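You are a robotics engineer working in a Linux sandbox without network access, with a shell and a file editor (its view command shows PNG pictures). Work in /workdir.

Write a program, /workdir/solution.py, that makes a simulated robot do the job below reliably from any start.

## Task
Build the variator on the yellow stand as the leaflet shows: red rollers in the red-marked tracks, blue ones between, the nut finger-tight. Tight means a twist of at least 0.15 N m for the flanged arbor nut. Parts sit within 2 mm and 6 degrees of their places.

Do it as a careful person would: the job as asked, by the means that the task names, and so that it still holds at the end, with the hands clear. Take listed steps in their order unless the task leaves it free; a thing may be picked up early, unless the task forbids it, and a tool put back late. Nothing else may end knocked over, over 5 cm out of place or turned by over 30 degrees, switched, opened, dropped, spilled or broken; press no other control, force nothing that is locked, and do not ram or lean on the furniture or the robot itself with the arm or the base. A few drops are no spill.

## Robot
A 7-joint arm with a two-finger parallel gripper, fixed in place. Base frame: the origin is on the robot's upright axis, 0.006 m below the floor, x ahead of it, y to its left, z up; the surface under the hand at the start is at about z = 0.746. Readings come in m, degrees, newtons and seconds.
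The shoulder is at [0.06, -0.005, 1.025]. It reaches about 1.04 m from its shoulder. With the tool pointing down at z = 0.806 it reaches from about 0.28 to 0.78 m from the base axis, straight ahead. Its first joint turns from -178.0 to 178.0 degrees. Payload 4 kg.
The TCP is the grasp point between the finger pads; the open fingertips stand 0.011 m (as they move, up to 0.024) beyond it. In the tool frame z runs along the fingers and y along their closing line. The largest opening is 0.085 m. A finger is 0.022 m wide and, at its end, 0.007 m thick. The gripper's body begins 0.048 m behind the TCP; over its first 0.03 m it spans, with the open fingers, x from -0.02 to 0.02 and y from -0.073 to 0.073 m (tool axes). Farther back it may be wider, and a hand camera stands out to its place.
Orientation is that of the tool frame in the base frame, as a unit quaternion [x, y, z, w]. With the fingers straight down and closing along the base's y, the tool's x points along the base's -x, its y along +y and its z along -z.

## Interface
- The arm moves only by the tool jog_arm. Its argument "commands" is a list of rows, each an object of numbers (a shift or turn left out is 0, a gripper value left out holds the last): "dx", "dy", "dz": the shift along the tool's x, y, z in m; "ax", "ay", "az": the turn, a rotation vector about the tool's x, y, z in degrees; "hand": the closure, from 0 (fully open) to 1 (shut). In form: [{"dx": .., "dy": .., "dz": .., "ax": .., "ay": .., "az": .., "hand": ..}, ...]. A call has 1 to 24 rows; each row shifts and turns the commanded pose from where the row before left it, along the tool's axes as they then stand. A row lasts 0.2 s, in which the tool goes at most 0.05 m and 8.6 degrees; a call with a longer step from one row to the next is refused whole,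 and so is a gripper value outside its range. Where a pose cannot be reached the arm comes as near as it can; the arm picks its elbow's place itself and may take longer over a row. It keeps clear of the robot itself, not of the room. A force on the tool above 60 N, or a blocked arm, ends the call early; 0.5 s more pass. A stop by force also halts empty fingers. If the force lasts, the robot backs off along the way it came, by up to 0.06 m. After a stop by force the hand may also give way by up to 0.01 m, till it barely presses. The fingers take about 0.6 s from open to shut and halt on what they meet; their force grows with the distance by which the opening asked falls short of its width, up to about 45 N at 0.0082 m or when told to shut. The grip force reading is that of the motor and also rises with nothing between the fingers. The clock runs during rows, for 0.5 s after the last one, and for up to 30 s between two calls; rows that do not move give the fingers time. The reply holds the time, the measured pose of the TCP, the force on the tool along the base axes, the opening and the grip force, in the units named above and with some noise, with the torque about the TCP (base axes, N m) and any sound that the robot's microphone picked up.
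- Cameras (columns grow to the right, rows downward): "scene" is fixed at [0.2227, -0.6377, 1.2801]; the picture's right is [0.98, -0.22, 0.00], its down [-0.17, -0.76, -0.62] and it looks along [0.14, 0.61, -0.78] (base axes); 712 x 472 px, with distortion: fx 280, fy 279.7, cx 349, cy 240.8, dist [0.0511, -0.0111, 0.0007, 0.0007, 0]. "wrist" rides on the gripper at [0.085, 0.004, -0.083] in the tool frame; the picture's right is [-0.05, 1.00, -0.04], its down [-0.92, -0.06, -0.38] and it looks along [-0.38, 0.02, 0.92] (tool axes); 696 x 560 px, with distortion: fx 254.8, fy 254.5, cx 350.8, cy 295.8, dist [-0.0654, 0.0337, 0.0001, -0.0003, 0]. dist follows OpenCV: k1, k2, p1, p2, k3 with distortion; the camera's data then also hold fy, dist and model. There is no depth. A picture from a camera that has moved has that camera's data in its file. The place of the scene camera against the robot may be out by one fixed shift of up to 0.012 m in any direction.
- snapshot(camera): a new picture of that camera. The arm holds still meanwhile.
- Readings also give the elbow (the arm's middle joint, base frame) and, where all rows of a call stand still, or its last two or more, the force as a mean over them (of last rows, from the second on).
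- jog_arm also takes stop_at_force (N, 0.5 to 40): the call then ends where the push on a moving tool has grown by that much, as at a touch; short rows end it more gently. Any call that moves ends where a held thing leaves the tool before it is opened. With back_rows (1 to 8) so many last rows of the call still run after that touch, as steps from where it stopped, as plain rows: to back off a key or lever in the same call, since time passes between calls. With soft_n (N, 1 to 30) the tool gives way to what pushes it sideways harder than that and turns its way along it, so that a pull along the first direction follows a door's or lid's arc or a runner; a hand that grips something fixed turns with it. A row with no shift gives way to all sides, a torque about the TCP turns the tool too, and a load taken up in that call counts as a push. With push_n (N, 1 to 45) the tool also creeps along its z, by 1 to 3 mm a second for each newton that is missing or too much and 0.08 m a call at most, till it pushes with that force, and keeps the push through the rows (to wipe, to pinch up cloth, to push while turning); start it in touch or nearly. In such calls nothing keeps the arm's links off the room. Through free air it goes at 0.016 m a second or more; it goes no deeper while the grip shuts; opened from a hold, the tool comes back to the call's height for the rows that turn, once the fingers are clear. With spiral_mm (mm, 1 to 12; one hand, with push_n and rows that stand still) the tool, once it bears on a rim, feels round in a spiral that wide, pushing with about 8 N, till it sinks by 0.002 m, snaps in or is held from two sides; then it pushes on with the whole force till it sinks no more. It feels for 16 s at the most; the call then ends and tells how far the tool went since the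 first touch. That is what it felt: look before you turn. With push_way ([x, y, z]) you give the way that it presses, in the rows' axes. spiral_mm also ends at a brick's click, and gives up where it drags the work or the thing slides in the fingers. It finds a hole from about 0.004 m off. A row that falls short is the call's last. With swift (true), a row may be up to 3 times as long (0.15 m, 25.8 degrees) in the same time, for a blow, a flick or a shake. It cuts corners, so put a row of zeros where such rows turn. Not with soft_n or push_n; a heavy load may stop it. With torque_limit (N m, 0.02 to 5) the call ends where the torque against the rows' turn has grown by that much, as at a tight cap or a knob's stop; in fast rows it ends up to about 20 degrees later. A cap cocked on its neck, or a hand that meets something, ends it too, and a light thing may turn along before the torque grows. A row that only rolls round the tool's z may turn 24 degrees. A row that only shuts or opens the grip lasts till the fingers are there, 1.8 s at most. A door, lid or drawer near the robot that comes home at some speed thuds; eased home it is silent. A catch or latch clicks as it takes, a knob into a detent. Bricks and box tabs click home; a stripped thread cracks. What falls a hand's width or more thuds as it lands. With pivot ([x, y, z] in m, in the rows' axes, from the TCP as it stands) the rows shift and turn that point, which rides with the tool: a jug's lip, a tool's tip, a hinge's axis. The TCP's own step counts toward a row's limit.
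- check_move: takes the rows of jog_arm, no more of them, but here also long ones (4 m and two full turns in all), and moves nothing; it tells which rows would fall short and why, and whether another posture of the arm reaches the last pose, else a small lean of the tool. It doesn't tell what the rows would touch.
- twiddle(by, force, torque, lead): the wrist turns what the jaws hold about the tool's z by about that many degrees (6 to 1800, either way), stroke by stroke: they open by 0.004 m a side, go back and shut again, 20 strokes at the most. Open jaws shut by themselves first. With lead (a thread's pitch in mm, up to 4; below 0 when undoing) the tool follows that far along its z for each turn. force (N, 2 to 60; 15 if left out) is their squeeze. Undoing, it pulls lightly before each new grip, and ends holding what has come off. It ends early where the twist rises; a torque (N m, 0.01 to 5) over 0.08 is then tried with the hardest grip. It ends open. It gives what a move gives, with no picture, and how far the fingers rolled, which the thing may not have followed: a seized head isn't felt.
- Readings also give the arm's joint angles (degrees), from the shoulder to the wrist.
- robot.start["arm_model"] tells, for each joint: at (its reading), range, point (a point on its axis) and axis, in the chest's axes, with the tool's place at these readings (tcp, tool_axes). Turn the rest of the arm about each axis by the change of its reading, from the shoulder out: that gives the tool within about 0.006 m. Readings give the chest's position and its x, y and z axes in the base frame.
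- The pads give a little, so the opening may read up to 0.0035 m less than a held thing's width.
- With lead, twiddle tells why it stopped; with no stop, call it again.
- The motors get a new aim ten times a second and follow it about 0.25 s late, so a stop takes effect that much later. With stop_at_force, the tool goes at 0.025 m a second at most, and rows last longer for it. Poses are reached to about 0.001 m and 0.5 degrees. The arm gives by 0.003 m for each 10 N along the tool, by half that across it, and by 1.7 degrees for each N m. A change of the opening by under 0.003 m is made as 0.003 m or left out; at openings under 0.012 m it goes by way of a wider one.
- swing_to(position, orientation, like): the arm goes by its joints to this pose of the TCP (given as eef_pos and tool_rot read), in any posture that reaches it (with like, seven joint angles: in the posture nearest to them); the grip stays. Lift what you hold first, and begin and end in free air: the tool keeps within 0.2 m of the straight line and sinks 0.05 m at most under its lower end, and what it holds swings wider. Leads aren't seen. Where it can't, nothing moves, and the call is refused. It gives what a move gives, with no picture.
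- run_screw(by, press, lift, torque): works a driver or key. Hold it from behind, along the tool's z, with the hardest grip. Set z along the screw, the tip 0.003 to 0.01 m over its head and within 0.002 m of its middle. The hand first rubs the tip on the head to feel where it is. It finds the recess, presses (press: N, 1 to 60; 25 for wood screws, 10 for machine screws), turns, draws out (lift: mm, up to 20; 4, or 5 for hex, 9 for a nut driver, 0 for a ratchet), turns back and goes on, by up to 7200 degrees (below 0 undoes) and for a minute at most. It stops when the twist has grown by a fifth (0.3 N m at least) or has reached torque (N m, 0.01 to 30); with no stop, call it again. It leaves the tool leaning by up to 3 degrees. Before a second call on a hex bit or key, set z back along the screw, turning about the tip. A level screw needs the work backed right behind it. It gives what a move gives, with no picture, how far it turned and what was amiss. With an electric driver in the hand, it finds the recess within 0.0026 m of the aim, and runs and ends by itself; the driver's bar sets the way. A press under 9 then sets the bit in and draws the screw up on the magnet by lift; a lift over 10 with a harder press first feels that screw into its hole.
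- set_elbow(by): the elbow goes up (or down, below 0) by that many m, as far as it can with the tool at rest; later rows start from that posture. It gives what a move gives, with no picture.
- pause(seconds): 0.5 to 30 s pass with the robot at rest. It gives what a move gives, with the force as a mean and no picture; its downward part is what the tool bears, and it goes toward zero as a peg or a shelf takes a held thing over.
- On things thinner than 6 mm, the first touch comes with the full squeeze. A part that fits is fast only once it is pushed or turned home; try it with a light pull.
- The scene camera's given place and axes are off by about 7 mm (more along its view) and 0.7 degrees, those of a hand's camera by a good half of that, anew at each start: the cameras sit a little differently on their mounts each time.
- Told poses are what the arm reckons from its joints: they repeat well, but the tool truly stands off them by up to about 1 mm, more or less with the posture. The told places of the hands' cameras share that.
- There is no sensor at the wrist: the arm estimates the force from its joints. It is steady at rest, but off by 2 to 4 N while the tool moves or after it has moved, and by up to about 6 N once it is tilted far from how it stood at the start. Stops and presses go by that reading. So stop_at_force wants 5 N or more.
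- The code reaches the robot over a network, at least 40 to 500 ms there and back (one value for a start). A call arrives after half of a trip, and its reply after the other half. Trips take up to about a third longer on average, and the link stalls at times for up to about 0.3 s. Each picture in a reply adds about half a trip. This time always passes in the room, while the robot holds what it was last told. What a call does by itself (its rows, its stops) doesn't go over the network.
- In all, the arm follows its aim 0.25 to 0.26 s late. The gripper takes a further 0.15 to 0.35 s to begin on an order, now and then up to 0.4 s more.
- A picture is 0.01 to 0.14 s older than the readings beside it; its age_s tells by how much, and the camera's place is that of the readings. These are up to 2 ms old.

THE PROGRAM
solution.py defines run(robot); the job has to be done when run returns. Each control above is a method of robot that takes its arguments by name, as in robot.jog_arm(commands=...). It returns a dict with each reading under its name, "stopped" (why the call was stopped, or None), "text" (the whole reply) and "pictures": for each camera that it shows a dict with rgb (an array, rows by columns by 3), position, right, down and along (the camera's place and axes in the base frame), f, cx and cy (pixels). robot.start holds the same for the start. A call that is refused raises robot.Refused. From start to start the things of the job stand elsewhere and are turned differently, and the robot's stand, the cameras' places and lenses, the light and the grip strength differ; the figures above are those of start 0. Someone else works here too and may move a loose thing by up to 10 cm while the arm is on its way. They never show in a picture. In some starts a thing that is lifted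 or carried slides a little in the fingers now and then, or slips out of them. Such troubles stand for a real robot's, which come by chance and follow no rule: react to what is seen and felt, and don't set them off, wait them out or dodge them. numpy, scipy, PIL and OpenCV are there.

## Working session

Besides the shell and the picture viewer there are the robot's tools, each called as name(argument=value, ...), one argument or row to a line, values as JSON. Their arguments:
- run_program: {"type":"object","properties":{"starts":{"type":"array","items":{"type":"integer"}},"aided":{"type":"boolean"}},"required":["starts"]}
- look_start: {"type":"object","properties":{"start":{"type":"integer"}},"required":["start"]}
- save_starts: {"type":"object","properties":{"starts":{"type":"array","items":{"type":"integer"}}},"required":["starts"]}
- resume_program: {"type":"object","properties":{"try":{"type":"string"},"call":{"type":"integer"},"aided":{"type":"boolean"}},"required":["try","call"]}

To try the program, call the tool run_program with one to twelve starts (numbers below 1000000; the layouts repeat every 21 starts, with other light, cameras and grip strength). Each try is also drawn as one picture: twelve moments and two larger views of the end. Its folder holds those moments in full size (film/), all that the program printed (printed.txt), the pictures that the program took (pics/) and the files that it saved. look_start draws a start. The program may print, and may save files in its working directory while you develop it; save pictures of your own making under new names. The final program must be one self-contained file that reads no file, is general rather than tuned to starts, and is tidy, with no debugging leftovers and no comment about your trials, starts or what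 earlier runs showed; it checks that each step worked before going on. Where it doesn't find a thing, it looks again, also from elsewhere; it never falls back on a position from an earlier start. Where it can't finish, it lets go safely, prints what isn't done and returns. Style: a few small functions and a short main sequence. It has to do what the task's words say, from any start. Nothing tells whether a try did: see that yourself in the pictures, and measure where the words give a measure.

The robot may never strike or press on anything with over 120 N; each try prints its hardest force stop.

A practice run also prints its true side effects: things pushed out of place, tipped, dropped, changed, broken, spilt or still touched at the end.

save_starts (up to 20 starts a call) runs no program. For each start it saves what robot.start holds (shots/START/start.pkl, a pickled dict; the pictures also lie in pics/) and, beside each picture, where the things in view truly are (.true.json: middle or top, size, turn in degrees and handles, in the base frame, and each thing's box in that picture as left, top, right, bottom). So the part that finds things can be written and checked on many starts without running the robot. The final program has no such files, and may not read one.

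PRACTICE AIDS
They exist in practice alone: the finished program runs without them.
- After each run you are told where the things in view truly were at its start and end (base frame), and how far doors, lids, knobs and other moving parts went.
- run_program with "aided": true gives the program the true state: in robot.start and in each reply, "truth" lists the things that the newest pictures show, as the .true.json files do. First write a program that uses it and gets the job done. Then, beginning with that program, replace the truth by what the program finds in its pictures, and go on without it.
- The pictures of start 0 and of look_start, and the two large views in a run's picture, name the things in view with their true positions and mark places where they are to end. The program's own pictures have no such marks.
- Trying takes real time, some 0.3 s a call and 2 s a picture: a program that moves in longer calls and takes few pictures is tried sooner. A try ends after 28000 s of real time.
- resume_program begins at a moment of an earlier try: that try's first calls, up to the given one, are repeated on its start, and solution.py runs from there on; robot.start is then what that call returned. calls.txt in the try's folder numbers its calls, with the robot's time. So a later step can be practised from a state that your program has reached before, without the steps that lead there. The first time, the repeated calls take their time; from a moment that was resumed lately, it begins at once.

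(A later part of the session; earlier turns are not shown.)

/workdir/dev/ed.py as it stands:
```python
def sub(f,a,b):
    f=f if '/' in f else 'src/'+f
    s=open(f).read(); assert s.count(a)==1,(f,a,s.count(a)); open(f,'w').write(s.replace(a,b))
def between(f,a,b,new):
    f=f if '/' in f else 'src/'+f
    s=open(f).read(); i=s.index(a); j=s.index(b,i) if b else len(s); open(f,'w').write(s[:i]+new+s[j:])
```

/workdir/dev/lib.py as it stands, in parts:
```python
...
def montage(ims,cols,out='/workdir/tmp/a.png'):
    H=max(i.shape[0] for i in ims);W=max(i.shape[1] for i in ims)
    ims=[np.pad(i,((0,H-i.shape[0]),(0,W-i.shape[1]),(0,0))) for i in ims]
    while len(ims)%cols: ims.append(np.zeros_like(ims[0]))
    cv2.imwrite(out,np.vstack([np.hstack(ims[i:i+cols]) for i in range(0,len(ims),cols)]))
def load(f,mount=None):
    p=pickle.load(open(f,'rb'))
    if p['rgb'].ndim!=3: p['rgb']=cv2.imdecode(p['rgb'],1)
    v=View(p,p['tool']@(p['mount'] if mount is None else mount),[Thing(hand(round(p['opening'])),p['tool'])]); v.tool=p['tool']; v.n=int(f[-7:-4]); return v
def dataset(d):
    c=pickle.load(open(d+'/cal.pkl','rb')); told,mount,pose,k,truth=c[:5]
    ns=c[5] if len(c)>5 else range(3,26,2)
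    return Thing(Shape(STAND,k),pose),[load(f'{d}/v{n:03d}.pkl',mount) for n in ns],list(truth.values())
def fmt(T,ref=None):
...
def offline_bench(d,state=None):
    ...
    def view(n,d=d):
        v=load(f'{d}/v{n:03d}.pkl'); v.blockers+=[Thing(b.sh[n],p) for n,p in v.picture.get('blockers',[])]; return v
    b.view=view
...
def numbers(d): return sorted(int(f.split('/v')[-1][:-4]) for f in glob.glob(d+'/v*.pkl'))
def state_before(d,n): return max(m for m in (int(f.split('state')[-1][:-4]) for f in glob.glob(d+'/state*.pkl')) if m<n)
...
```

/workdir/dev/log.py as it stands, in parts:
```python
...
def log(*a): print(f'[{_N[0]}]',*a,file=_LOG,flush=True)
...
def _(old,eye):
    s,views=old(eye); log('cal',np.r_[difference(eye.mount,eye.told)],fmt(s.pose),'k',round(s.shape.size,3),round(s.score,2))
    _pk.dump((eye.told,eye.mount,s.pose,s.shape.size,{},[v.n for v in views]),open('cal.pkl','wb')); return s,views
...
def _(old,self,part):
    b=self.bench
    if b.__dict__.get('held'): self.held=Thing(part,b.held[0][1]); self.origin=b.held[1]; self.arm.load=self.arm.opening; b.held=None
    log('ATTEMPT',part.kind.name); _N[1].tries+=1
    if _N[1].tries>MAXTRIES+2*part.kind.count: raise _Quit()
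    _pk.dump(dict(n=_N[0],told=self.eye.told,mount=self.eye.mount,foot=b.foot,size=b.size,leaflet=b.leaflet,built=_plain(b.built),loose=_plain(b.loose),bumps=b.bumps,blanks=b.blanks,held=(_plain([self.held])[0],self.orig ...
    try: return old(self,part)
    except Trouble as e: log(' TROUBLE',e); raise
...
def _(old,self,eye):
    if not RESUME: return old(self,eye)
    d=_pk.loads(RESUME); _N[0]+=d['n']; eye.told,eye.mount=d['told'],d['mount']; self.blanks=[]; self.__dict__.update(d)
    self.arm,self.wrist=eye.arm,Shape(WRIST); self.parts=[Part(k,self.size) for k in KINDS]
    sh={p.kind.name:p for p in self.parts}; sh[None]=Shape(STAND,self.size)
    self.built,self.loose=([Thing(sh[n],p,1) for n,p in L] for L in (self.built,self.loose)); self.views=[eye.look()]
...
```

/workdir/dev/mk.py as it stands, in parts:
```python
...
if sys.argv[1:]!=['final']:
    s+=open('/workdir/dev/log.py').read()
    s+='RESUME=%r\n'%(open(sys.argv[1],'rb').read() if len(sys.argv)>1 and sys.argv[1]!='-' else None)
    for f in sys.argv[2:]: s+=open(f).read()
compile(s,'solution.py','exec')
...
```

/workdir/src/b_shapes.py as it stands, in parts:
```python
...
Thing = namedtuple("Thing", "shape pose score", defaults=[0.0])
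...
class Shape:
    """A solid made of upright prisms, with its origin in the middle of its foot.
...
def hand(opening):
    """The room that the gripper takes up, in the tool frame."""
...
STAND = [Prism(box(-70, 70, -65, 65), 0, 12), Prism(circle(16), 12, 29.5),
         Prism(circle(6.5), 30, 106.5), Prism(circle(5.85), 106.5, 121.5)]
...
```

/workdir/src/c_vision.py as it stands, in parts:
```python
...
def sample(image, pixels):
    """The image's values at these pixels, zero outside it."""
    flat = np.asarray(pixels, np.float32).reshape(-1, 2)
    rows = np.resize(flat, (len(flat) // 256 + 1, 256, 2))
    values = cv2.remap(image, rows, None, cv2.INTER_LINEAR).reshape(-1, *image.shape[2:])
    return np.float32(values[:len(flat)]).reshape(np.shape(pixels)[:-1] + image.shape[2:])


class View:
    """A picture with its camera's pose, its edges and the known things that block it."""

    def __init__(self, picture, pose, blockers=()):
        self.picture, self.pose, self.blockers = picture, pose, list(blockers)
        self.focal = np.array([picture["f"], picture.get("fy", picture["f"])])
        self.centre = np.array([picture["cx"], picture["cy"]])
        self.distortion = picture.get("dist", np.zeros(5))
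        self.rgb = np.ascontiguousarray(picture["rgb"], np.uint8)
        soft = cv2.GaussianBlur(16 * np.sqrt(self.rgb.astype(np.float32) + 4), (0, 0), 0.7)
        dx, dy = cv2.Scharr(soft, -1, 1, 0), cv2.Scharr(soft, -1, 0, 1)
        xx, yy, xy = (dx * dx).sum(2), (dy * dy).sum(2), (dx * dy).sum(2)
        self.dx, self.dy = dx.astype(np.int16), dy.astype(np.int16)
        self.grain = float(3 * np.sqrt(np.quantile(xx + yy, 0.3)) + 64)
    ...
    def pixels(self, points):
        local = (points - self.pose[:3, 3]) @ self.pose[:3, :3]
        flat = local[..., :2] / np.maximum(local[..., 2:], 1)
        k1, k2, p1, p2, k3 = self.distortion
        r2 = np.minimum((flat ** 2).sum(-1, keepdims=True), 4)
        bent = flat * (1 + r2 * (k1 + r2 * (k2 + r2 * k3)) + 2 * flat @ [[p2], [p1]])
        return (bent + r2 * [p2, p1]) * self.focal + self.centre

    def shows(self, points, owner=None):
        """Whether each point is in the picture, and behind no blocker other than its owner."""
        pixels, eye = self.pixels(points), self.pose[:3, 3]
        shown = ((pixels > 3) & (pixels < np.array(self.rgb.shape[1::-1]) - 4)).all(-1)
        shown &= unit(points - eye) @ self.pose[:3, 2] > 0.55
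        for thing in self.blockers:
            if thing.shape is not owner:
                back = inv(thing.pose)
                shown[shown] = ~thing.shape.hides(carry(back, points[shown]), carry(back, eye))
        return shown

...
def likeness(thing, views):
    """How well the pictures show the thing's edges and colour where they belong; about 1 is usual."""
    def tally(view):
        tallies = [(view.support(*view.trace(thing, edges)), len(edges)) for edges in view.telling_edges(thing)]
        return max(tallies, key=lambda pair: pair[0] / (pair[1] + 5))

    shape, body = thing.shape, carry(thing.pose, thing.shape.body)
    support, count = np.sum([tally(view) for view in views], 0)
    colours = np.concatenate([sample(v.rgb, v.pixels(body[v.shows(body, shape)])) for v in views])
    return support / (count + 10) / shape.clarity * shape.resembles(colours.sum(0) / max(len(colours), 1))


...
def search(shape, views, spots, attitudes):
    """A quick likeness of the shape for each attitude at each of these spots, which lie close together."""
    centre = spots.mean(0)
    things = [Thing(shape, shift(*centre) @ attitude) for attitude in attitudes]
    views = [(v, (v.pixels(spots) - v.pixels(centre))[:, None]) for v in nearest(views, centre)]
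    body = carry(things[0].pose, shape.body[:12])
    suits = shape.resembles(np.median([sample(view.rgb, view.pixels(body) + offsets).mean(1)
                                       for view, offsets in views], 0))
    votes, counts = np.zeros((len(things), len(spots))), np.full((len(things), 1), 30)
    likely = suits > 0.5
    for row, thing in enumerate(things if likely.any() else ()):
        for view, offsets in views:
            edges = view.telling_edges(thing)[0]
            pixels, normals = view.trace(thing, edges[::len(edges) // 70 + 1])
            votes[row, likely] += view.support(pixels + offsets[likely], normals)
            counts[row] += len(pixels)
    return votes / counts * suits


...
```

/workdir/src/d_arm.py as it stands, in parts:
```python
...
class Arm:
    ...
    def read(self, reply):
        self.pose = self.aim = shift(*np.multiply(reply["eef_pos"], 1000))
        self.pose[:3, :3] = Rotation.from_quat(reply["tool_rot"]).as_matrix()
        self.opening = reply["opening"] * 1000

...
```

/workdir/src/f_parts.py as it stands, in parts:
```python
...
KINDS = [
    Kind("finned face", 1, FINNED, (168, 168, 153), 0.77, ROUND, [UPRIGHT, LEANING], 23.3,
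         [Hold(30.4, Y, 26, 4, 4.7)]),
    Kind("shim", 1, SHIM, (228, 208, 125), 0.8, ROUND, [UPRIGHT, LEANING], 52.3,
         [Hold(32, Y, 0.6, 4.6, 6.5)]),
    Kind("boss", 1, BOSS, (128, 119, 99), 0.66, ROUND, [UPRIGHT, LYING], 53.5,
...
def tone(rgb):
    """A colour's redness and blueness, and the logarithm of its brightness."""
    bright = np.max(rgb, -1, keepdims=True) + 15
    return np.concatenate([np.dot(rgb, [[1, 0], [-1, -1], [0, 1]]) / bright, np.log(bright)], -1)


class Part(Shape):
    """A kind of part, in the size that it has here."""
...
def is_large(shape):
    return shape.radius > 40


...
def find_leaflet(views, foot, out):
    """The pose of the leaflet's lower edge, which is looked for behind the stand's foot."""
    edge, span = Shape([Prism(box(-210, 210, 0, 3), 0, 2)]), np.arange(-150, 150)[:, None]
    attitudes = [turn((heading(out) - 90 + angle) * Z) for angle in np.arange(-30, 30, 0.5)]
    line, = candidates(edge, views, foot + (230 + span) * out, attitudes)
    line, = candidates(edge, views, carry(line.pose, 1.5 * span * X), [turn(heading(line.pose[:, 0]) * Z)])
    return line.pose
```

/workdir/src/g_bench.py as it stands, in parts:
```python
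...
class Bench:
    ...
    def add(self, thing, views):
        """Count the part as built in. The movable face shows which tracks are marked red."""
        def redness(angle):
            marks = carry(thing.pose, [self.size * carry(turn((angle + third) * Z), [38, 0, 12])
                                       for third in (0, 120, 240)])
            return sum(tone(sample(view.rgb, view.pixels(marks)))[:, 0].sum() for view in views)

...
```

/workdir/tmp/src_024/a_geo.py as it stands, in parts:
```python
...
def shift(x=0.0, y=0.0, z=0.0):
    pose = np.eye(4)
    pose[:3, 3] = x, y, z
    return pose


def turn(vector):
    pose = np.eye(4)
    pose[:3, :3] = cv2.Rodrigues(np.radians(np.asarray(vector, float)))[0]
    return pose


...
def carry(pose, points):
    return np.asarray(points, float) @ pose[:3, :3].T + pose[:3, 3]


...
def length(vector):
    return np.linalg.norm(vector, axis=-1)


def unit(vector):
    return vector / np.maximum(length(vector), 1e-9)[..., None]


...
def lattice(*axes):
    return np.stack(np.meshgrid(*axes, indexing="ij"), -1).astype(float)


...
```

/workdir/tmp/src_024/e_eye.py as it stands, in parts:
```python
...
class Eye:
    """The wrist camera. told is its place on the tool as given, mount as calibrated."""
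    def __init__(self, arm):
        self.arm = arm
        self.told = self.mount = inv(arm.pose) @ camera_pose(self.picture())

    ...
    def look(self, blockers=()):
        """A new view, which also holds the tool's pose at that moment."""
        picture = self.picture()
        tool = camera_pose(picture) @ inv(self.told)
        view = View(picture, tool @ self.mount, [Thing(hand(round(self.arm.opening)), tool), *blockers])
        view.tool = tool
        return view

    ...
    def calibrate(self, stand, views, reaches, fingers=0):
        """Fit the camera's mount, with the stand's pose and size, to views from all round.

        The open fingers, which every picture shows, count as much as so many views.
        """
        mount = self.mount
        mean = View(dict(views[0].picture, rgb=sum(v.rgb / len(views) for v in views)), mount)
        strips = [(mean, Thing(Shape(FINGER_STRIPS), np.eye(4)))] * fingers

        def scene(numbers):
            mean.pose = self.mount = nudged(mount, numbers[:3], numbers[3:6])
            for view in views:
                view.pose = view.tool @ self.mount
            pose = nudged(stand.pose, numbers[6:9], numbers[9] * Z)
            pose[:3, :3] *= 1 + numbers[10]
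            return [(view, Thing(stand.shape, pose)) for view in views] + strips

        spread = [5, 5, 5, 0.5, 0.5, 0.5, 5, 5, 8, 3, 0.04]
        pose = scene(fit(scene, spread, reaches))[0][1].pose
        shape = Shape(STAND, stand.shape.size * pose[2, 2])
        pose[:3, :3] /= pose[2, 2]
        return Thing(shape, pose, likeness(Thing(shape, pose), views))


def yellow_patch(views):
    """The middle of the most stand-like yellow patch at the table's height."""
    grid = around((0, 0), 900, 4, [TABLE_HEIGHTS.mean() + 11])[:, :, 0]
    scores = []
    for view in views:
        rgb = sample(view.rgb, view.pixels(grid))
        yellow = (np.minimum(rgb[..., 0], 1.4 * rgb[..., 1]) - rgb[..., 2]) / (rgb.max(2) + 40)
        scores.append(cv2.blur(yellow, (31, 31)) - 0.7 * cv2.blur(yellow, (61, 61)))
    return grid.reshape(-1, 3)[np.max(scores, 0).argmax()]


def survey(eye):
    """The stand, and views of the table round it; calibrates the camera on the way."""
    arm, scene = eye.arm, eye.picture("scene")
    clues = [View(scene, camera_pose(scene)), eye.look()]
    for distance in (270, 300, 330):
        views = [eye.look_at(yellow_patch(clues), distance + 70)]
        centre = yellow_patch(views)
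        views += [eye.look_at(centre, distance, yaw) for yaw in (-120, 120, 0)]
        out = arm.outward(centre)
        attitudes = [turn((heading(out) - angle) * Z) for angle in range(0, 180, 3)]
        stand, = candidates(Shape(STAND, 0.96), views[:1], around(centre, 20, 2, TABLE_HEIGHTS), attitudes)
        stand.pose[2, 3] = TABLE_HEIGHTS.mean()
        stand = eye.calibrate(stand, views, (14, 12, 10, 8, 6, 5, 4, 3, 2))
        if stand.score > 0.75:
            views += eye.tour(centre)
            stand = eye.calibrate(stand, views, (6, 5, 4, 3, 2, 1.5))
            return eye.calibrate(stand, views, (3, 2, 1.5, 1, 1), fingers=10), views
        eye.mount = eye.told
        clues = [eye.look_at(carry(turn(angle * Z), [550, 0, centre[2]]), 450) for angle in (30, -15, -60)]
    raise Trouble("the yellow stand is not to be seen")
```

```bash
cd /workdir && ls shots | tr '\n' ' '; cat > tmp/col.py <<'E'
exec(open('/workdir/dev/lib.py').read())
NAMES=dict(finned='finned',shim='brass',boss='long',movable='movable',red='red',blue='blue',ramp='notched',slide='slide',collar='short',washer='arbor w',nut='flanged')
parts={k.name:Part(k,.98) for k in KINDS}
out=[]
done=set()
for d in sorted(glob.glob('runs/*'),reverse=True):
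    if not glob.glob(d+'/cal.pkl'): continue
    s=int(d.split('start')[1])
    for n in numbers(d):
        p=pickle.load(open(f'{d}/v{n:03d}.pkl','rb'))
        if not p.get('truth') or 'mount' not in p: continue
        if s in done and n<30: continue
        if p['rgb'].ndim!=3: p['rgb']=cv2.imdecode(p['rgb'],1)
        cal=pickle.load(open(d+'/cal.pkl','rb'))
        v=View.__new__(View); v.pose=p['tool']@cal[1]; v.rgb=p['rgb']; v.focal=np.array([p['f'],p.get('fy',p['f'])]); v.centre=np.array([p['cx'],p['cy']]); v.distortion=p['dist']; v.blockers=[Thing(hand(round(p['opening'])),p['tool'])]
        palm=v.rgb[490:550,320:390].reshape(-1,3).mean(0)
        for t in p['truth']:
            name=[k for k in parts if t['name'].startswith(NAMES[k.split()[0]])]
            if not name: continue
            part=parts[name[0]]; c=np.array(t['centre'])*1000
            if 'roller' in name[0]:
                if length(c-v.pose[:3,3])>200: continue
                body=c+np.array([[0,0,0],[2,0,0],[0,2,0],[-2,0,0],[0,-2,0.]])
            elif t['tilt']>10 and t['tilt']<170: continue
            else: body=carry(shift(*c)@turn(t['yaw']*Z)@shift(z=-part.height/2),part.body)
            dist=length(c-v.pose[:3,3])
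            if dist>(420 if is_large(part) else 220) or length((c-cal[2][:3,3])[:2])<70 or c[2]>cal[2][2,3]+45: continue
            sh=v.shows(body)
            if sh.mean()<.6: continue
            out.append((s,n,name[0],dist,sample(v.rgb,v.pixels(body[sh])).mean(0),palm,v.rgb.reshape(-1,3).mean(0)))
    done.add(s)
pickle.dump(out,open('tmp/col.pkl','wb')); print(len(out))
E
time python3 tmp/col.py
```

```text
0 1 10 11 12 13 14 15 16 17 18 19 2 21 22 23 24 25 26 27 28 29 3 30 31 32 33 34 35 36 37 38 39 4 40 5 6 7 8 9 5027
real	1m9.369s
user	0m58.653s
sys	0m1.902s
```

```bash
cd /workdir && cat > tmp/col2.py <<'E'
exec(open('/workdir/dev/lib.py').read())
O=pickle.load(open('tmp/col.pkl','rb'))
K={k.name:k for k in KINDS}
print('start palm        ',*[f'{k[:13]:14s}' for k in K if 'roller' not in k])
for s in sorted({o[0] for o in O}):
    P=np.median([o[5] for o in O if o[0]==s],0)
    row=[]
    for k in K:
        if 'roller' in k: continue
        C=[tone(o[4])-tone(K[k].colour) for o in O if o[0]==s and o[2]==k]
        row.append('%4d%4d%4d |'%tuple(100*np.median(C,0)) if C else ' '*13+'|')
    print(f'{s:3d}','%3d %3d %3d |'%(100*(P[0]/P[1]-1),100*(P[2]/P[1]-1),P[1]),*row)
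E
python3 tmp/col2.py
```

```text
start palm         finned face    shim           boss           movable face   ramp plate     slide guide    collar         washer         nut           
  0   3 -24  87 |   -2  -3  11 |    4  -2 -21 |   -1  -2 -11 |    0  -6   0 |    0  -6  -8 |   -1  -7  -3 |    0  -7 -13 |   -1  -3   8 |              |
  1  -4 -13  44 |   -4   1  28 |   -3  -1 -13 |   -6   1  -6 |   -4  -2  14 |   -4  -3 -11 |   -4  -7  -7 |   -3  -2 -11 |   -1   1  11 |              |
  2   4  -6  34 |    1   8  21 |   -3  10  -6 |              |    2   5   6 |    1   5   8 |              |              |              |              |
  3  -3 -20  70 |   -4  -2   0 |   -2  -3 -11 |   -7   0  -3 |   -2  -5 -12 |   -3  -4 -22 |   -2  -8 -14 |   -5  -2 -21 |   -5  -5   3 |    0  -9 -28 |
  4  -2   0  54 |    0  11   2 |    0  -4 -40 |   -2   9  -5 |    0   8  -9 |    0   8 -16 |   -1   5 -20 |   -3  13  -9 |   -3   7 -18 |    2   1  -9 |
  5  17 -13  66 |    8   5   0 |              |              |   11   2   3 |   10   1 -19 |              |              |              |              |
  6   8   2  76 |    5   9   0 |    3   4  -7 |    3  10 -16 |    6   7   0 |    6   5  -3 |    6   1  -6 |    7   2 -22 |    2   8  -2 |    6   1 -18 |
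  7   1  -1  37 |   -1   9   8 |    3  -5 -47 |    0   3   1 |    0   4   2 |    0   6   0 |    0   3  -8 |   -1   6 -17 |   -1   5  -5 |              |
  8   2 -10  41 |    1   4  -2 |    8  -4 -32 |   -3   5  -3 |    2   0 -14 |    2   2 -19 |    2   0   2 |    0   5   0 |    0   1  -9 |              |
  9  12 -12  77 |    6   3  22 |   14   1 -14 |    5   0  -1 |   11   0  12 |    8  -2   0 |    0   1  18 |    8   0   7 |    0   0  14 |              |
 10  11  -7  29 |    7   9  16 |   13   5 -28 |              |    8   4  -1 |    7   3 -12 |   10   4   2 |    6   6  -9 |    3   5 -21 |              |
 11  -1   0  37 |   -1   9  10 |              |              |    0   8   7 |   -1   8   6 |              |              |              |              |
 43   4 -14  94 |    1   0  17 |              |              |    1  -1  16 |    0  -3  27 |              |              |              |              |
 44   7   5  39 |    5   9  -3 |              |              |    8   5 -16 |    5   7 -19 |              |              |              |              |
 45  -4  -7  39 |   -5   4  13 |              |              |   -3   2  -1 |   -4   2   2 |              |              |              |              |
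 47   0 -18  50 |   -1  -3   0 |              |              |    2  -4   0 |    0  -6 -12 |              |              |              |              |
 50  -6 -15  49 |   -8  -1  14 |              |              |   -5  -3   5 |   -7  -4  -6 |              |              |              |              |
 51   9 -13  33 |    1   4   8 |              |              |    4   0  -1 |    3   1 -22 |              |              |              |              |
 52   7  -9  35 |    4   5   1 |              |              |    5   4  -3 |    4   3  -8 |              |              |              |              |
 53   3 -18  52 |    0  -2  10 |              |              |    2  -2   4 |    0  -3  -5 |              |              |              |              |
 65   0   5  35 |   -2  16   4 |              |              |    0  13  -6 |    0  16   3 |              |              |              |              |
 67  -7 -16  38 |   -6  -1  15 |   -7  -8  -4 |   -5  -4  -4 |   -4  -5  -2 |   -5  -4 -16 |   -4  -5   0 |   -9   0 -16 |   -7  -5   9 |              |
 68   1  -5  33 |   -1   8  -5 |   -2   0 -11 |   -1   2 -14 |    0   3   1 |    0   6 -17 |   -1   5 -17 |    0   4 -10 |    0   0  -7 |   -3   0 -11 |
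 69  -1  -7  47 |   -3   2   6 |   -2  -5  -7 |   -3   1 -13 |   -2   0  -1 |   -2   0   3 |    0  -4  -9 |   -2   0 -12 |   -5   0   7 |    1  -3  -9 |
 70   7   4  41 |    3  13  18 |    7   3  -7 |    1  11  16 |    5   9   7 |    2  12  12 |    3  11  -5 |    2  11   7 |    3   8  -3 |              |
 71  -4  -4  91 |   -3   5  28 |   -1  -8 -11 |   -4   3  12 |   -2   3  18 |   -5   4  19 |   -2   0   4 |              |   -1   2  10 |              |
 72  10   0  46 |    4   8  17 |    0  15  -2 |    5   8  -2 |    7   6  10 |    6   6  -9 |    5   6   6 |    7   6  19 |    5   5   1 |              |
 73   3  -5  28 |   -1   7   0 |   -2   0 -12 |   -1   5  -8 |    1   6 -17 |    0   5 -18 |    0   2 -20 |    0   6 -31 |   -1   3  -2 |              |
 74  -5   0  37 |   -4  12  15 |    3   0  -4 |  -10  14   4 |   -2  10  -1 |   -5   8   0 |   -1   6  -5 |   -4  10   2 |   -3   4   9 |    0   3 -13 |
 75   9 -10  38 |    3   3   6 |    3   3   1 |    4   2 -21 |    5   1  -7 |    3   0 -11 |    3  -1  -3 |    4   0 -23 |    0   1   6 |              |
```

```bash
cd /workdir && cat > tmp/col3.py <<'E'
exec(open('/workdir/dev/lib.py').read())
O=pickle.load(open('tmp/col.pkl','rb'))
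K={k.name:k for k in KINDS}
E={}
for d in sorted(glob.glob('runs/*'),reverse=True):
    s=int(d.split('start')[1])
    if not glob.glob(d+'/cal.pkl') or s in E or s not in {o[0] for o in O}: continue
    st,V,_=dataset(d); foot=st.pose[:3,3]
    e={}
    e['none']=np.ones(3)
    e['palm']=np.mean([v.rgb[490:550,320:390].reshape(-1,3).mean(0) for v in V],0)
    e['palm0']=V[0].rgb[490:550,320:390].reshape(-1,3).mean(0)
    h=hand(85)
    e['hand']=np.mean([sample(v.rgb,v.pixels(carry(v.tool,lattice([10],[-47,47],range(-24,6,2))))).reshape(-1,3).mean(0) for v in V],0)
    px=np.vstack([v.rgb[::3,::3].reshape(-1,3) for v in V]).astype(float)
    m=px.min(1); e['bright']=px[m>np.quantile(m,.97)].mean(0)
    ok=px.max(1)<245; e['bright2']=px[ok][m[ok]>np.quantile(m[ok],.97)].mean(0)
    e['edge']=np.mean([np.abs(np.diff(v.rgb.astype(float),axis=1)).mean((0,1)) for v in V],0)
    L=find_leaflet(V,foot,unit((foot-[60,0,0])*[1,1,0]))
    sheet=carry(L @ turn(60 * X), lattice(range(-180, 181, 6), range(24, 260, 6), [4])).reshape(-1,3)
    c=np.vstack([sample(v.rgb,v.pixels(sheet[v.shows(sheet)])) for v in V]); e['leaf']=np.median(c,0); e['leafmean']=c.mean(0)
    E[s]=e
pickle.dump(E,open('tmp/wb.pkl','wb'))
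E
python3 tmp/col3.py; cat > tmp/col4.py <<'E'
exec(open('/workdir/dev/lib.py').read())
O=pickle.load(open('tmp/col.pkl','rb')); E=pickle.load(open('tmp/wb.pkl','rb'))
K={k.name:k for k in KINDS}
for m in E[1]:
    row=[]
    for k in K:
        M=[]
        for s in E:
            w=E[s][m]; C=[tone(o[4]*w[1]/w) for o in O if o[0]==s and o[2]==k]
            if C: M.append(np.median(C,0))
        row.append('%4.1f %4.1f|'%tuple(100*np.std(M,0)[:2]))
    print(f'{m:9s}',*row)
print(np.array([E[s]['leaf'] for s in E]).T)
E
python3 tmp/col4.py
```

```text
none       4.3  5.3|  5.7  5.9|  4.4  5.1|  4.6  5.1|  4.5  6.6|  5.9  7.8|  4.5  5.7|  3.8  5.5|  5.0  5.4|  3.3  4.2|  3.0  4.3|
palm       1.3  1.7|  4.6  5.1|  2.0  2.4|  1.2  1.9|  4.9  7.8|  4.0  5.2|  1.0  1.5|  2.9  2.3|  1.6  2.3|  3.1  3.0|  2.9  2.1|
palm0      1.4  2.4|  4.8  5.5|  2.0  2.8|  1.5  2.4|  5.0  7.8|  4.1  5.7|  1.0  2.4|  2.7  3.3|  1.6  3.2|  3.0  2.5|  2.8  2.6|
hand       1.0  1.3|  4.4  5.1|  2.0  2.6|  1.0  1.4|  4.8  7.8|  4.2  5.2|  0.7  1.2|  2.7  2.0|  1.5  2.1|  3.0  3.0|  2.8  1.8|
bright     1.5  2.8|  4.5  5.3|  2.5  3.5|  1.9  2.7|  4.7  7.6|  4.7  5.4|  2.0  3.0|  2.5  3.4|  2.9  3.2|  2.3  2.6|  2.3  2.1|
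bright2    1.0  1.1|  4.1  4.7|  2.1  2.4|  1.1  1.5|  4.7  7.8|  4.3  5.3|  1.4  1.6|  2.4  2.4|  2.3  2.5|  2.6  2.2|  2.3  2.1|
edge       3.0  4.2|  5.3  5.5|  3.7  4.2|  3.4  4.0|  4.7  7.3|  5.1  6.7|  3.2  4.6|  2.9  4.1|  4.1  4.2|  2.3  2.5|  2.6  3.0|
leaf       1.2  1.4|  4.6  5.2|  2.3  2.5|  1.3  1.4|  4.9  8.1|  4.2  5.2|  1.4  1.6|  3.0  2.9|  1.7  2.6|  2.6  2.7|  3.4  2.1|
leafmean   0.9  1.8|  4.4  5.3|  2.0  2.8|  1.2  1.7|  4.9  8.4|  4.1  5.0|  1.3  1.8|  2.6  3.2|  2.0  2.8|  2.2  2.8|  2.6  1.8|
[[190.  200.  240.  197.  165.  171.  195.  203.  199.  223.  204.  193.  190.  204.  222.  183.  220.  188.  193.  187.  204.  209.  240.  179.  165.  172.  172.  210.  168.  249. ]
 [180.  204.  238.  189.  164.  169.  176.  193.  204.  231.  184.  191.  169.  176.  219.  186.  227.  165.  182.  184.  196.  209.  236.  162.  155.  182.  172.  216.  150.  241. ]
 [167.  211.  227.  184.  176.  166.5 176.  205.  188.  206.  187.  196.  165.  154.  218.5 161.  208.  159.  176.  185.  180.  178.  209.  155.  142.  159.  148.  203.  146.5 217. ]]
```

```bash
cd /workdir && cat > tmp/col4.py <<'E'
exec(open('/workdir/dev/lib.py').read())
O=pickle.load(open('tmp/col.pkl','rb')); E=pickle.load(open('tmp/wb.pkl','rb'))
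K={k.name:k for k in KINDS}
print(np.array([E[s]['hand'] for s in E]).T.round())
for k in K:
    M=[];A=[];B=[]
    for s in E:
        w=E[s]['hand']; C=[o[4]*w[1]/w for o in O if o[0]==s and o[2]==k]
        if C: M.append(np.median(C,0)); A+=C; B.append(w[1])
    c=np.median(M,0); T=tone(np.array(M)); mid=tone(c); D=100*(tone(np.array(A))-mid)
    print(f'{k:13s}',c.round(),len(M),'med',(100*(T-mid)).min(0).round(),(100*(T-mid)).max(0).round(),'all',np.quantile(D,.02,axis=0).round(),np.quantile(D,.98,axis=0).round(),'slack',round(10+20*length(mid[:2])),'corr',np.corrcoef(np.log(B),T[:,2])[0,1].round(2))
E
python3 tmp/col4.py
```

```text
[[101. 113. 119. 100. 104.  89. 121. 116. 106. 119. 114. 102. 107. 129. 115.  91. 105. 104. 108. 100. 120. 118. 121. 111. 102. 100. 105. 112.  96. 150.]
 [ 96. 121. 124. 100. 107.  89. 112. 112. 110. 129. 106. 103.  98. 116. 117.  95. 111.  92. 105. 102. 117. 119. 120. 106.  97. 109. 107. 119.  89. 147.]
 [ 90. 128. 121. 101. 118.  90. 113. 121. 103. 116. 107. 107.  97. 106. 120.  82. 101.  89. 104. 104. 113. 104. 106. 103.  92.  96.  94. 116.  88. 134.]]
finned face   [182. 183. 184.] 30 med [ -2.  -2. -17.] [ 2.  2. 23.] all [ -3.  -3. -24.] [ 2.  3. 25.] slack 10 corr 0.58
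shim          [203. 188. 114.] 19 med [ -7.  -8. -35.] [11. 13. 14.] all [ -8.  -9. -57.] [13. 19. 15.] slack 17 corr 0.06
boss          [119. 115. 103.] 17 med [ -1.  -4. -19.] [ 4.  6. 23.] all [ -6.  -5. -24.] [ 5.  9. 24.] slack 12 corr 0.51
movable face  [126. 121. 116.] 30 med [ -2.  -3. -25.] [ 2.  3. 21.] all [ -3.  -3. -30.] [ 2.  4. 32.] slack 11 corr 0.66
red roller    [177.  62.  52.] 19 med [-13. -10. -27.] [ 8. 16. 20.] all [-44. -25. -94.] [11. 16. 24.] slack 22 corr 0.55
blue roller   [ 67. 101. 177.] 18 med [ -8. -11. -29.] [10.  8. 22.] all [ -9. -24. -55.] [13.  8. 26.] slack 19 corr 0.52
ramp plate    [84. 86. 91.] 30 med [ -2.  -2. -18.] [ 1.  3. 37.] all [ -3.  -2. -25.] [ 1.  3. 31.] slack 11 corr 0.68
slide guide   [184. 178. 158.] 18 med [-10.  -4. -13.] [ 4.  5. 22.] all [-10.  -6. -26.] [ 7.  8. 27.] slack 12 corr 0.76
collar        [73. 71. 72.] 17 med [ -4.  -3. -20.] [ 1.  5. 25.] all [ -4.  -4. -29.] [ 2.  6. 25.] slack 10 corr 0.56
washer        [212. 213. 213.] 18 med [ -7.  -4. -24.] [ 6.  8. 19.] all [ -6.  -3. -79.] [ 6.  8. 20.] slack 10 corr 0.4
nut           [153. 126.  66.] 6 med [ -5.  -4. -16.] [2. 3. 3.] all [ -9.  -6. -28.] [ 4.  3. 20.] slack 18 corr 0.54
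```

```bash
cd /workdir && python3 - <<'E'
exec(open('dev/ed.py').read())
sub('c_vision.py','''    """A picture with its camera's pose, its edges and the known things that block it."""

    def __init__(self, picture, pose, blockers=()):
        self.picture, self.pose, self.blockers = picture, pose, list(blockers)
''','''    """A picture with its camera's pose, its edges, the known things that block it and its white balance."""

    def __init__(self, picture, pose, blockers=(), gains=1):
        self.picture, self.pose, self.blockers, self.gains = picture, pose, list(blockers), gains
''')
sub('c_vision.py','''    def shows(self, points, owner=None):''','''    def colours(self, points, offsets=0):
        return self.gains * sample(self.rgb, self.pixels(points) + offsets)

    def shows(self, points, owner=None):''')
sub('c_vision.py','''[sample(v.rgb, v.pixels(body[v.shows(body, shape)])) for v in views]''','''[view.colours(body[view.shows(body, shape)]) for view in views]''')
sub('c_vision.py','''np.median([sample(view.rgb, view.pixels(body) + offsets).mean(1)
                                       for view, offsets in views], 0))''','''np.median([view.colours(body, offsets).mean(1) for view, offsets in views], 0))''')
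sub('e_eye.py','''        self.arm = arm
''','''        self.arm, self.gains = arm, 1
''')
sub('e_eye.py','''        view = View(picture, tool @ self.mount, [Thing(hand(round(self.arm.opening)), tool), *blockers])
''','''        blockers = [Thing(hand(round(self.arm.opening)), tool), *blockers]
        view = View(picture, tool @ self.mount, blockers, self.gains)
''')
sub('e_eye.py','''        return Thing(shape, pose, likeness(Thing(shape, pose), views))

''','''        return Thing(shape, pose, likeness(Thing(shape, pose), views))

    def balance_white(self, views):
        """Take out the colour cast, by the grey flanks of the open fingers."""
        flanks = lattice([10], [-47, 47], range(-24, 6, 2)).reshape(-1, 3)
        self.gains = 110 / np.mean([view.colours(carry(view.tool, flanks)) for view in views], (0, 1))
        for view in views:
            view.gains = self.gains

''')
sub('e_eye.py','''            return eye.calibrate(stand, views, (3, 2, 1.5, 1, 1), fingers=10), views
''','''            stand = eye.calibrate(stand, views, (3, 2, 1.5, 1, 1), fingers=10)
            eye.balance_white(views)
            return stand, views
''')
sub('e_eye.py','''rgb = sample(view.rgb, view.pixels(grid))''','''rgb = view.colours(grid)''')
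sub('g_bench.py','''tone(sample(view.rgb, view.pixels(marks)))''','''tone(view.colours(marks))''')
sub('dev/log.py','''mount=self.eye.mount,foot''','''mount=self.eye.mount,gains=self.eye.gains,foot''')
sub('dev/log.py','''eye.told,eye.mount=d['told'],d['mount'];''','''eye.told,eye.mount,eye.gains=d['told'],d['mount'],d['gains'];''')
sub('dev/log.py',''','k',round(s.shape.size,3)''',''','gains',eye.gains,'k',round(s.shape.size,3)''')
sub('dev/lib.py','''    return Thing(Shape(STAND,k),pose),[load(f'{d}/v{n:03d}.pkl',mount) for n in ns],list(truth.values())''','''    V=[load(f'{d}/v{n:03d}.pkl',mount) for n in ns]; Eye.__new__(Eye).balance_white(V)
    return Thing(Shape(STAND,k),pose),V,list(truth.values())''')
sub('dev/lib.py','''v=load(f'{d}/v{n:03d}.pkl'); v.blockers''','''v=load(f'{d}/v{n:03d}.pkl'); v.gains=V[0].gains; v.blockers''')
sub('dev/mk.py','''    s+='RESUME=%r\\n'%(open(sys.argv[1],'rb').read() if len(sys.argv)>1 and sys.argv[1]!='-' else None)''','''    R=None
    if len(sys.argv)>1 and sys.argv[1]!='-':
        import pickle,os
        R=pickle.load(open(sys.argv[1],'rb'))
        if 'gains' not in R:
            G={}; exec(open('/workdir/dev/lib.py').read(),G); R['gains']=G['dataset'](os.path.dirname(sys.argv[1]))[1][0].gains
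        R=pickle.dumps(R)
    s+='RESUME=%r\\n'%R''')
E
cat > tmp/col4.py <<'E'
exec(open('/workdir/dev/lib.py').read())
O=pickle.load(open('tmp/col.pkl','rb')); E=pickle.load(open('tmp/wb.pkl','rb'))
K={k.name:k for k in KINDS}
for k in K:
    M=[];A=[];B=[]
    for s in E:
        w=E[s]['hand']; C=[o[4]*110/w for o in O if o[0]==s and o[2]==k]
        if C: M.append(np.median(C,0)); A+=C; B.append(w[1])
    c=np.median(M,0); T=tone(np.array(M)); mid=tone(c); D=100*(tone(np.array(A))-mid)
    print(f'{k:13s}',c.round(),len(M),'med',(100*(T-mid)).min(0).round(),(100*(T-mid)).max(0).round(),'all',np.quantile(D,.02,axis=0).round(),np.quantile(D,.98,axis=0).round(),'slack',round(10+20*length(mid[:2])))
E
python3 tmp/col4.py
sed -n '/^\[217\]/,/^\[233\]/p' runs/028_start71/log.txt | cut -c1-170; cat > tmp/t11.py <<'E'
exec(open('/workdir/dev/lib.py').read())
d='runs/028_start71'; b=offline_bench(d,state_before(d,232))
N=[n for n in numbers(d) if 217<n<=232]; print(N)
montage([b.view(n).rgb[:,:,::-1].copy() for n in N],2)
E
python3 tmp/t11.py
```

```text
finned face   [180. 182. 182.] 30 med [ -2.  -2. -18.] [ 2.  3. 23.] all [ -2.  -3. -19.] [ 3.  4. 25.] slack 10
shim          [202. 183. 110.] 19 med [ -9.  -8. -40.] [ 9. 13. 21.] all [-10. -10. -58.] [11. 18. 23.] slack 17
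boss          [121. 113. 100.] 17 med [ -4.  -3. -14.] [ 2.  6. 17.] all [ -9.  -4. -22.] [ 3.  9. 20.] slack 12
movable face  [124. 121. 115.] 30 med [ -1.  -3. -23.] [ 3.  3. 16.] all [ -2.  -3. -27.] [ 3.  4. 26.] slack 11
red roller    [183.  66.  54.] 19 med [-12. -10. -25.] [ 9. 17. 15.] all [ -43.  -24. -103.] [11. 17. 19.] slack 22
blue roller   [ 68. 101. 182.] 18 med [ -9. -12. -26.] [ 8.  6. 18.] all [-10. -26. -58.] [12.  6. 22.] slack 19
ramp plate    [85. 88. 94.] 30 med [ -2.  -3. -22.] [ 1.  2. 17.] all [ -2.  -3. -25.] [ 1.  2. 22.] slack 11
slide guide   [185. 178. 159.] 18 med [-10.  -4.  -7.] [ 4.  5. 16.] all [-10.  -6. -24.] [ 7.  7. 22.] slack 12
collar        [73. 72. 74.] 17 med [ -4.  -5. -16.] [ 2.  3. 21.] all [ -4.  -6. -33.] [ 2.  4. 23.] slack 10
washer        [213. 210. 209.] 18 med [ -9.  -4. -17.] [ 4.  8. 22.] all [ -8.  -3. -74.] [ 4.  9. 24.] slack 10
nut           [155. 130.  66.] 6 med [ -3.  -2. -13.] [3. 5. 7.] all [ -7.  -4. -26.] [ 5.  6. 25.] slack 18
[217] look_for boss 62s  MISSING
[217]  NOT CONFIRMED [ 1.4 -1.4 -0. ] 0.12 truth[-58.3 200.  -59.6] t90 
[217] WEAK 0.55 [ 277. -298.   12.] t90
[217]  grasp boss 0.55 [ 277.  -298.5   11.6] r369 t90  | tilt -25 yaw -122 w 23.6 2s
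[218]     swing_to 0  [ 328.3 -340.2  939.7] F [-2.8, -0.5, -1.4] M [-0.04, -0.49, -0.05] w 85.1 0.0 q347 [2.6, 111.6, -83.8] t 438.6 
[219]     jog_arm 1  [ 328.4 -340.3  939.6] F [-2.9, -0.5, -1.4] M [-0.04, -0.5, -0.04] w 30.4 0.1 q347 [2.6, 111.5, -83.8] t 440.2 
[220]     jog_arm 4  [ 328.1 -341.1  823.4] F [-1.2, 0.3, 1.8] M [-0.16, 0.15, 0.0] w 30.4 0.0 q347 [-5.5, 118.8, -67.1] t 441.8 
[222]     jog_arm 3  [ 266.2 -298.8  813.2] F [0.3, 1.0, 0.6] M [-0.11, 0.12, -0.08] w 30.4 0.0 q347 [-11.0, 130.1, -51.2] t 443.9 
[223]     jog_arm 5 {'stop_at_force': 7} [ 266.1 -299.   789.9] F [-4.3, 2.4, 0.7] M [-0.29, -0.48, -0.07] w 30.4 0.1 q347 [-14.9, 130.7, -45.1] t 445.7 
[224]  grasp boss 0.71 [ 279.5 -298.7   11.2] r371 t91 truth[-0.   0.2 -1.8] t90 | tilt 59 yaw 72 w 23.6 1s
[225]     jog_arm 5  [ 265.3 -298.4  939.5] F [-1.1, 1.2, -1.8] M [-0.25, -0.22, -0.11] w 30.4 0.1 q347 [1.5, 121.6, -76.2] t 448.7 
[226]     swing_to 0  [ 187.9 -276.2  940. ] F [-3.1, 2.9, 0.5] M [-0.41, 0.08, -0.35] w 30.4 0.1 q347 [0.4, 130.1, 170.2] t 462.0 
[227]     jog_arm 1  [ 187.7 -276.1  940.1] F [-3.1, 2.9, 0.6] M [-0.42, 0.08, -0.35] w 30.4 0.0 q347 [0.4, 130.2, 170.2] t 463.0 
[228]     jog_arm 5  [ 188.  -276.   817.2] F [-3.4, 1.3, 2.9] M [-0.17, 0.26, -0.06] w 30.4 0.0 q347 [-26.9, 129.9, 174.9] t 464.7 
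[230]     jog_arm 3  [ 259.  -299.   807.4] F [-4.0, 4.1, -0.7] M [-0.55, -0.18, -0.58] w 30.4 0.2 q347 [-46.1, 129.5, 162.4] t 466.8 
[231]     jog_arm 5 {'stop_at_force': 7} [ 258.8 -299.3  784.6] F [-2.8, 0.9, -0.9] M [-0.32, -0.1, 0.05] w 30.4 0.0 q347 [-47.8, 128.8, 157.2] t 468.5 
[232]  TROUBLE it is not where it was seen
[232] ATTEMPT boss
[232]  SEEK
[233]     jog_arm 6  [ 259.5 -298.3  939.8] F [-4.2, 1.4, 1.0] M [-0.27, 0.02, -0.28] w 30.4 0.0 q347 [-60.8, 129.4, 135.9] t 471.5 
[221, 224, 229, 232]
```

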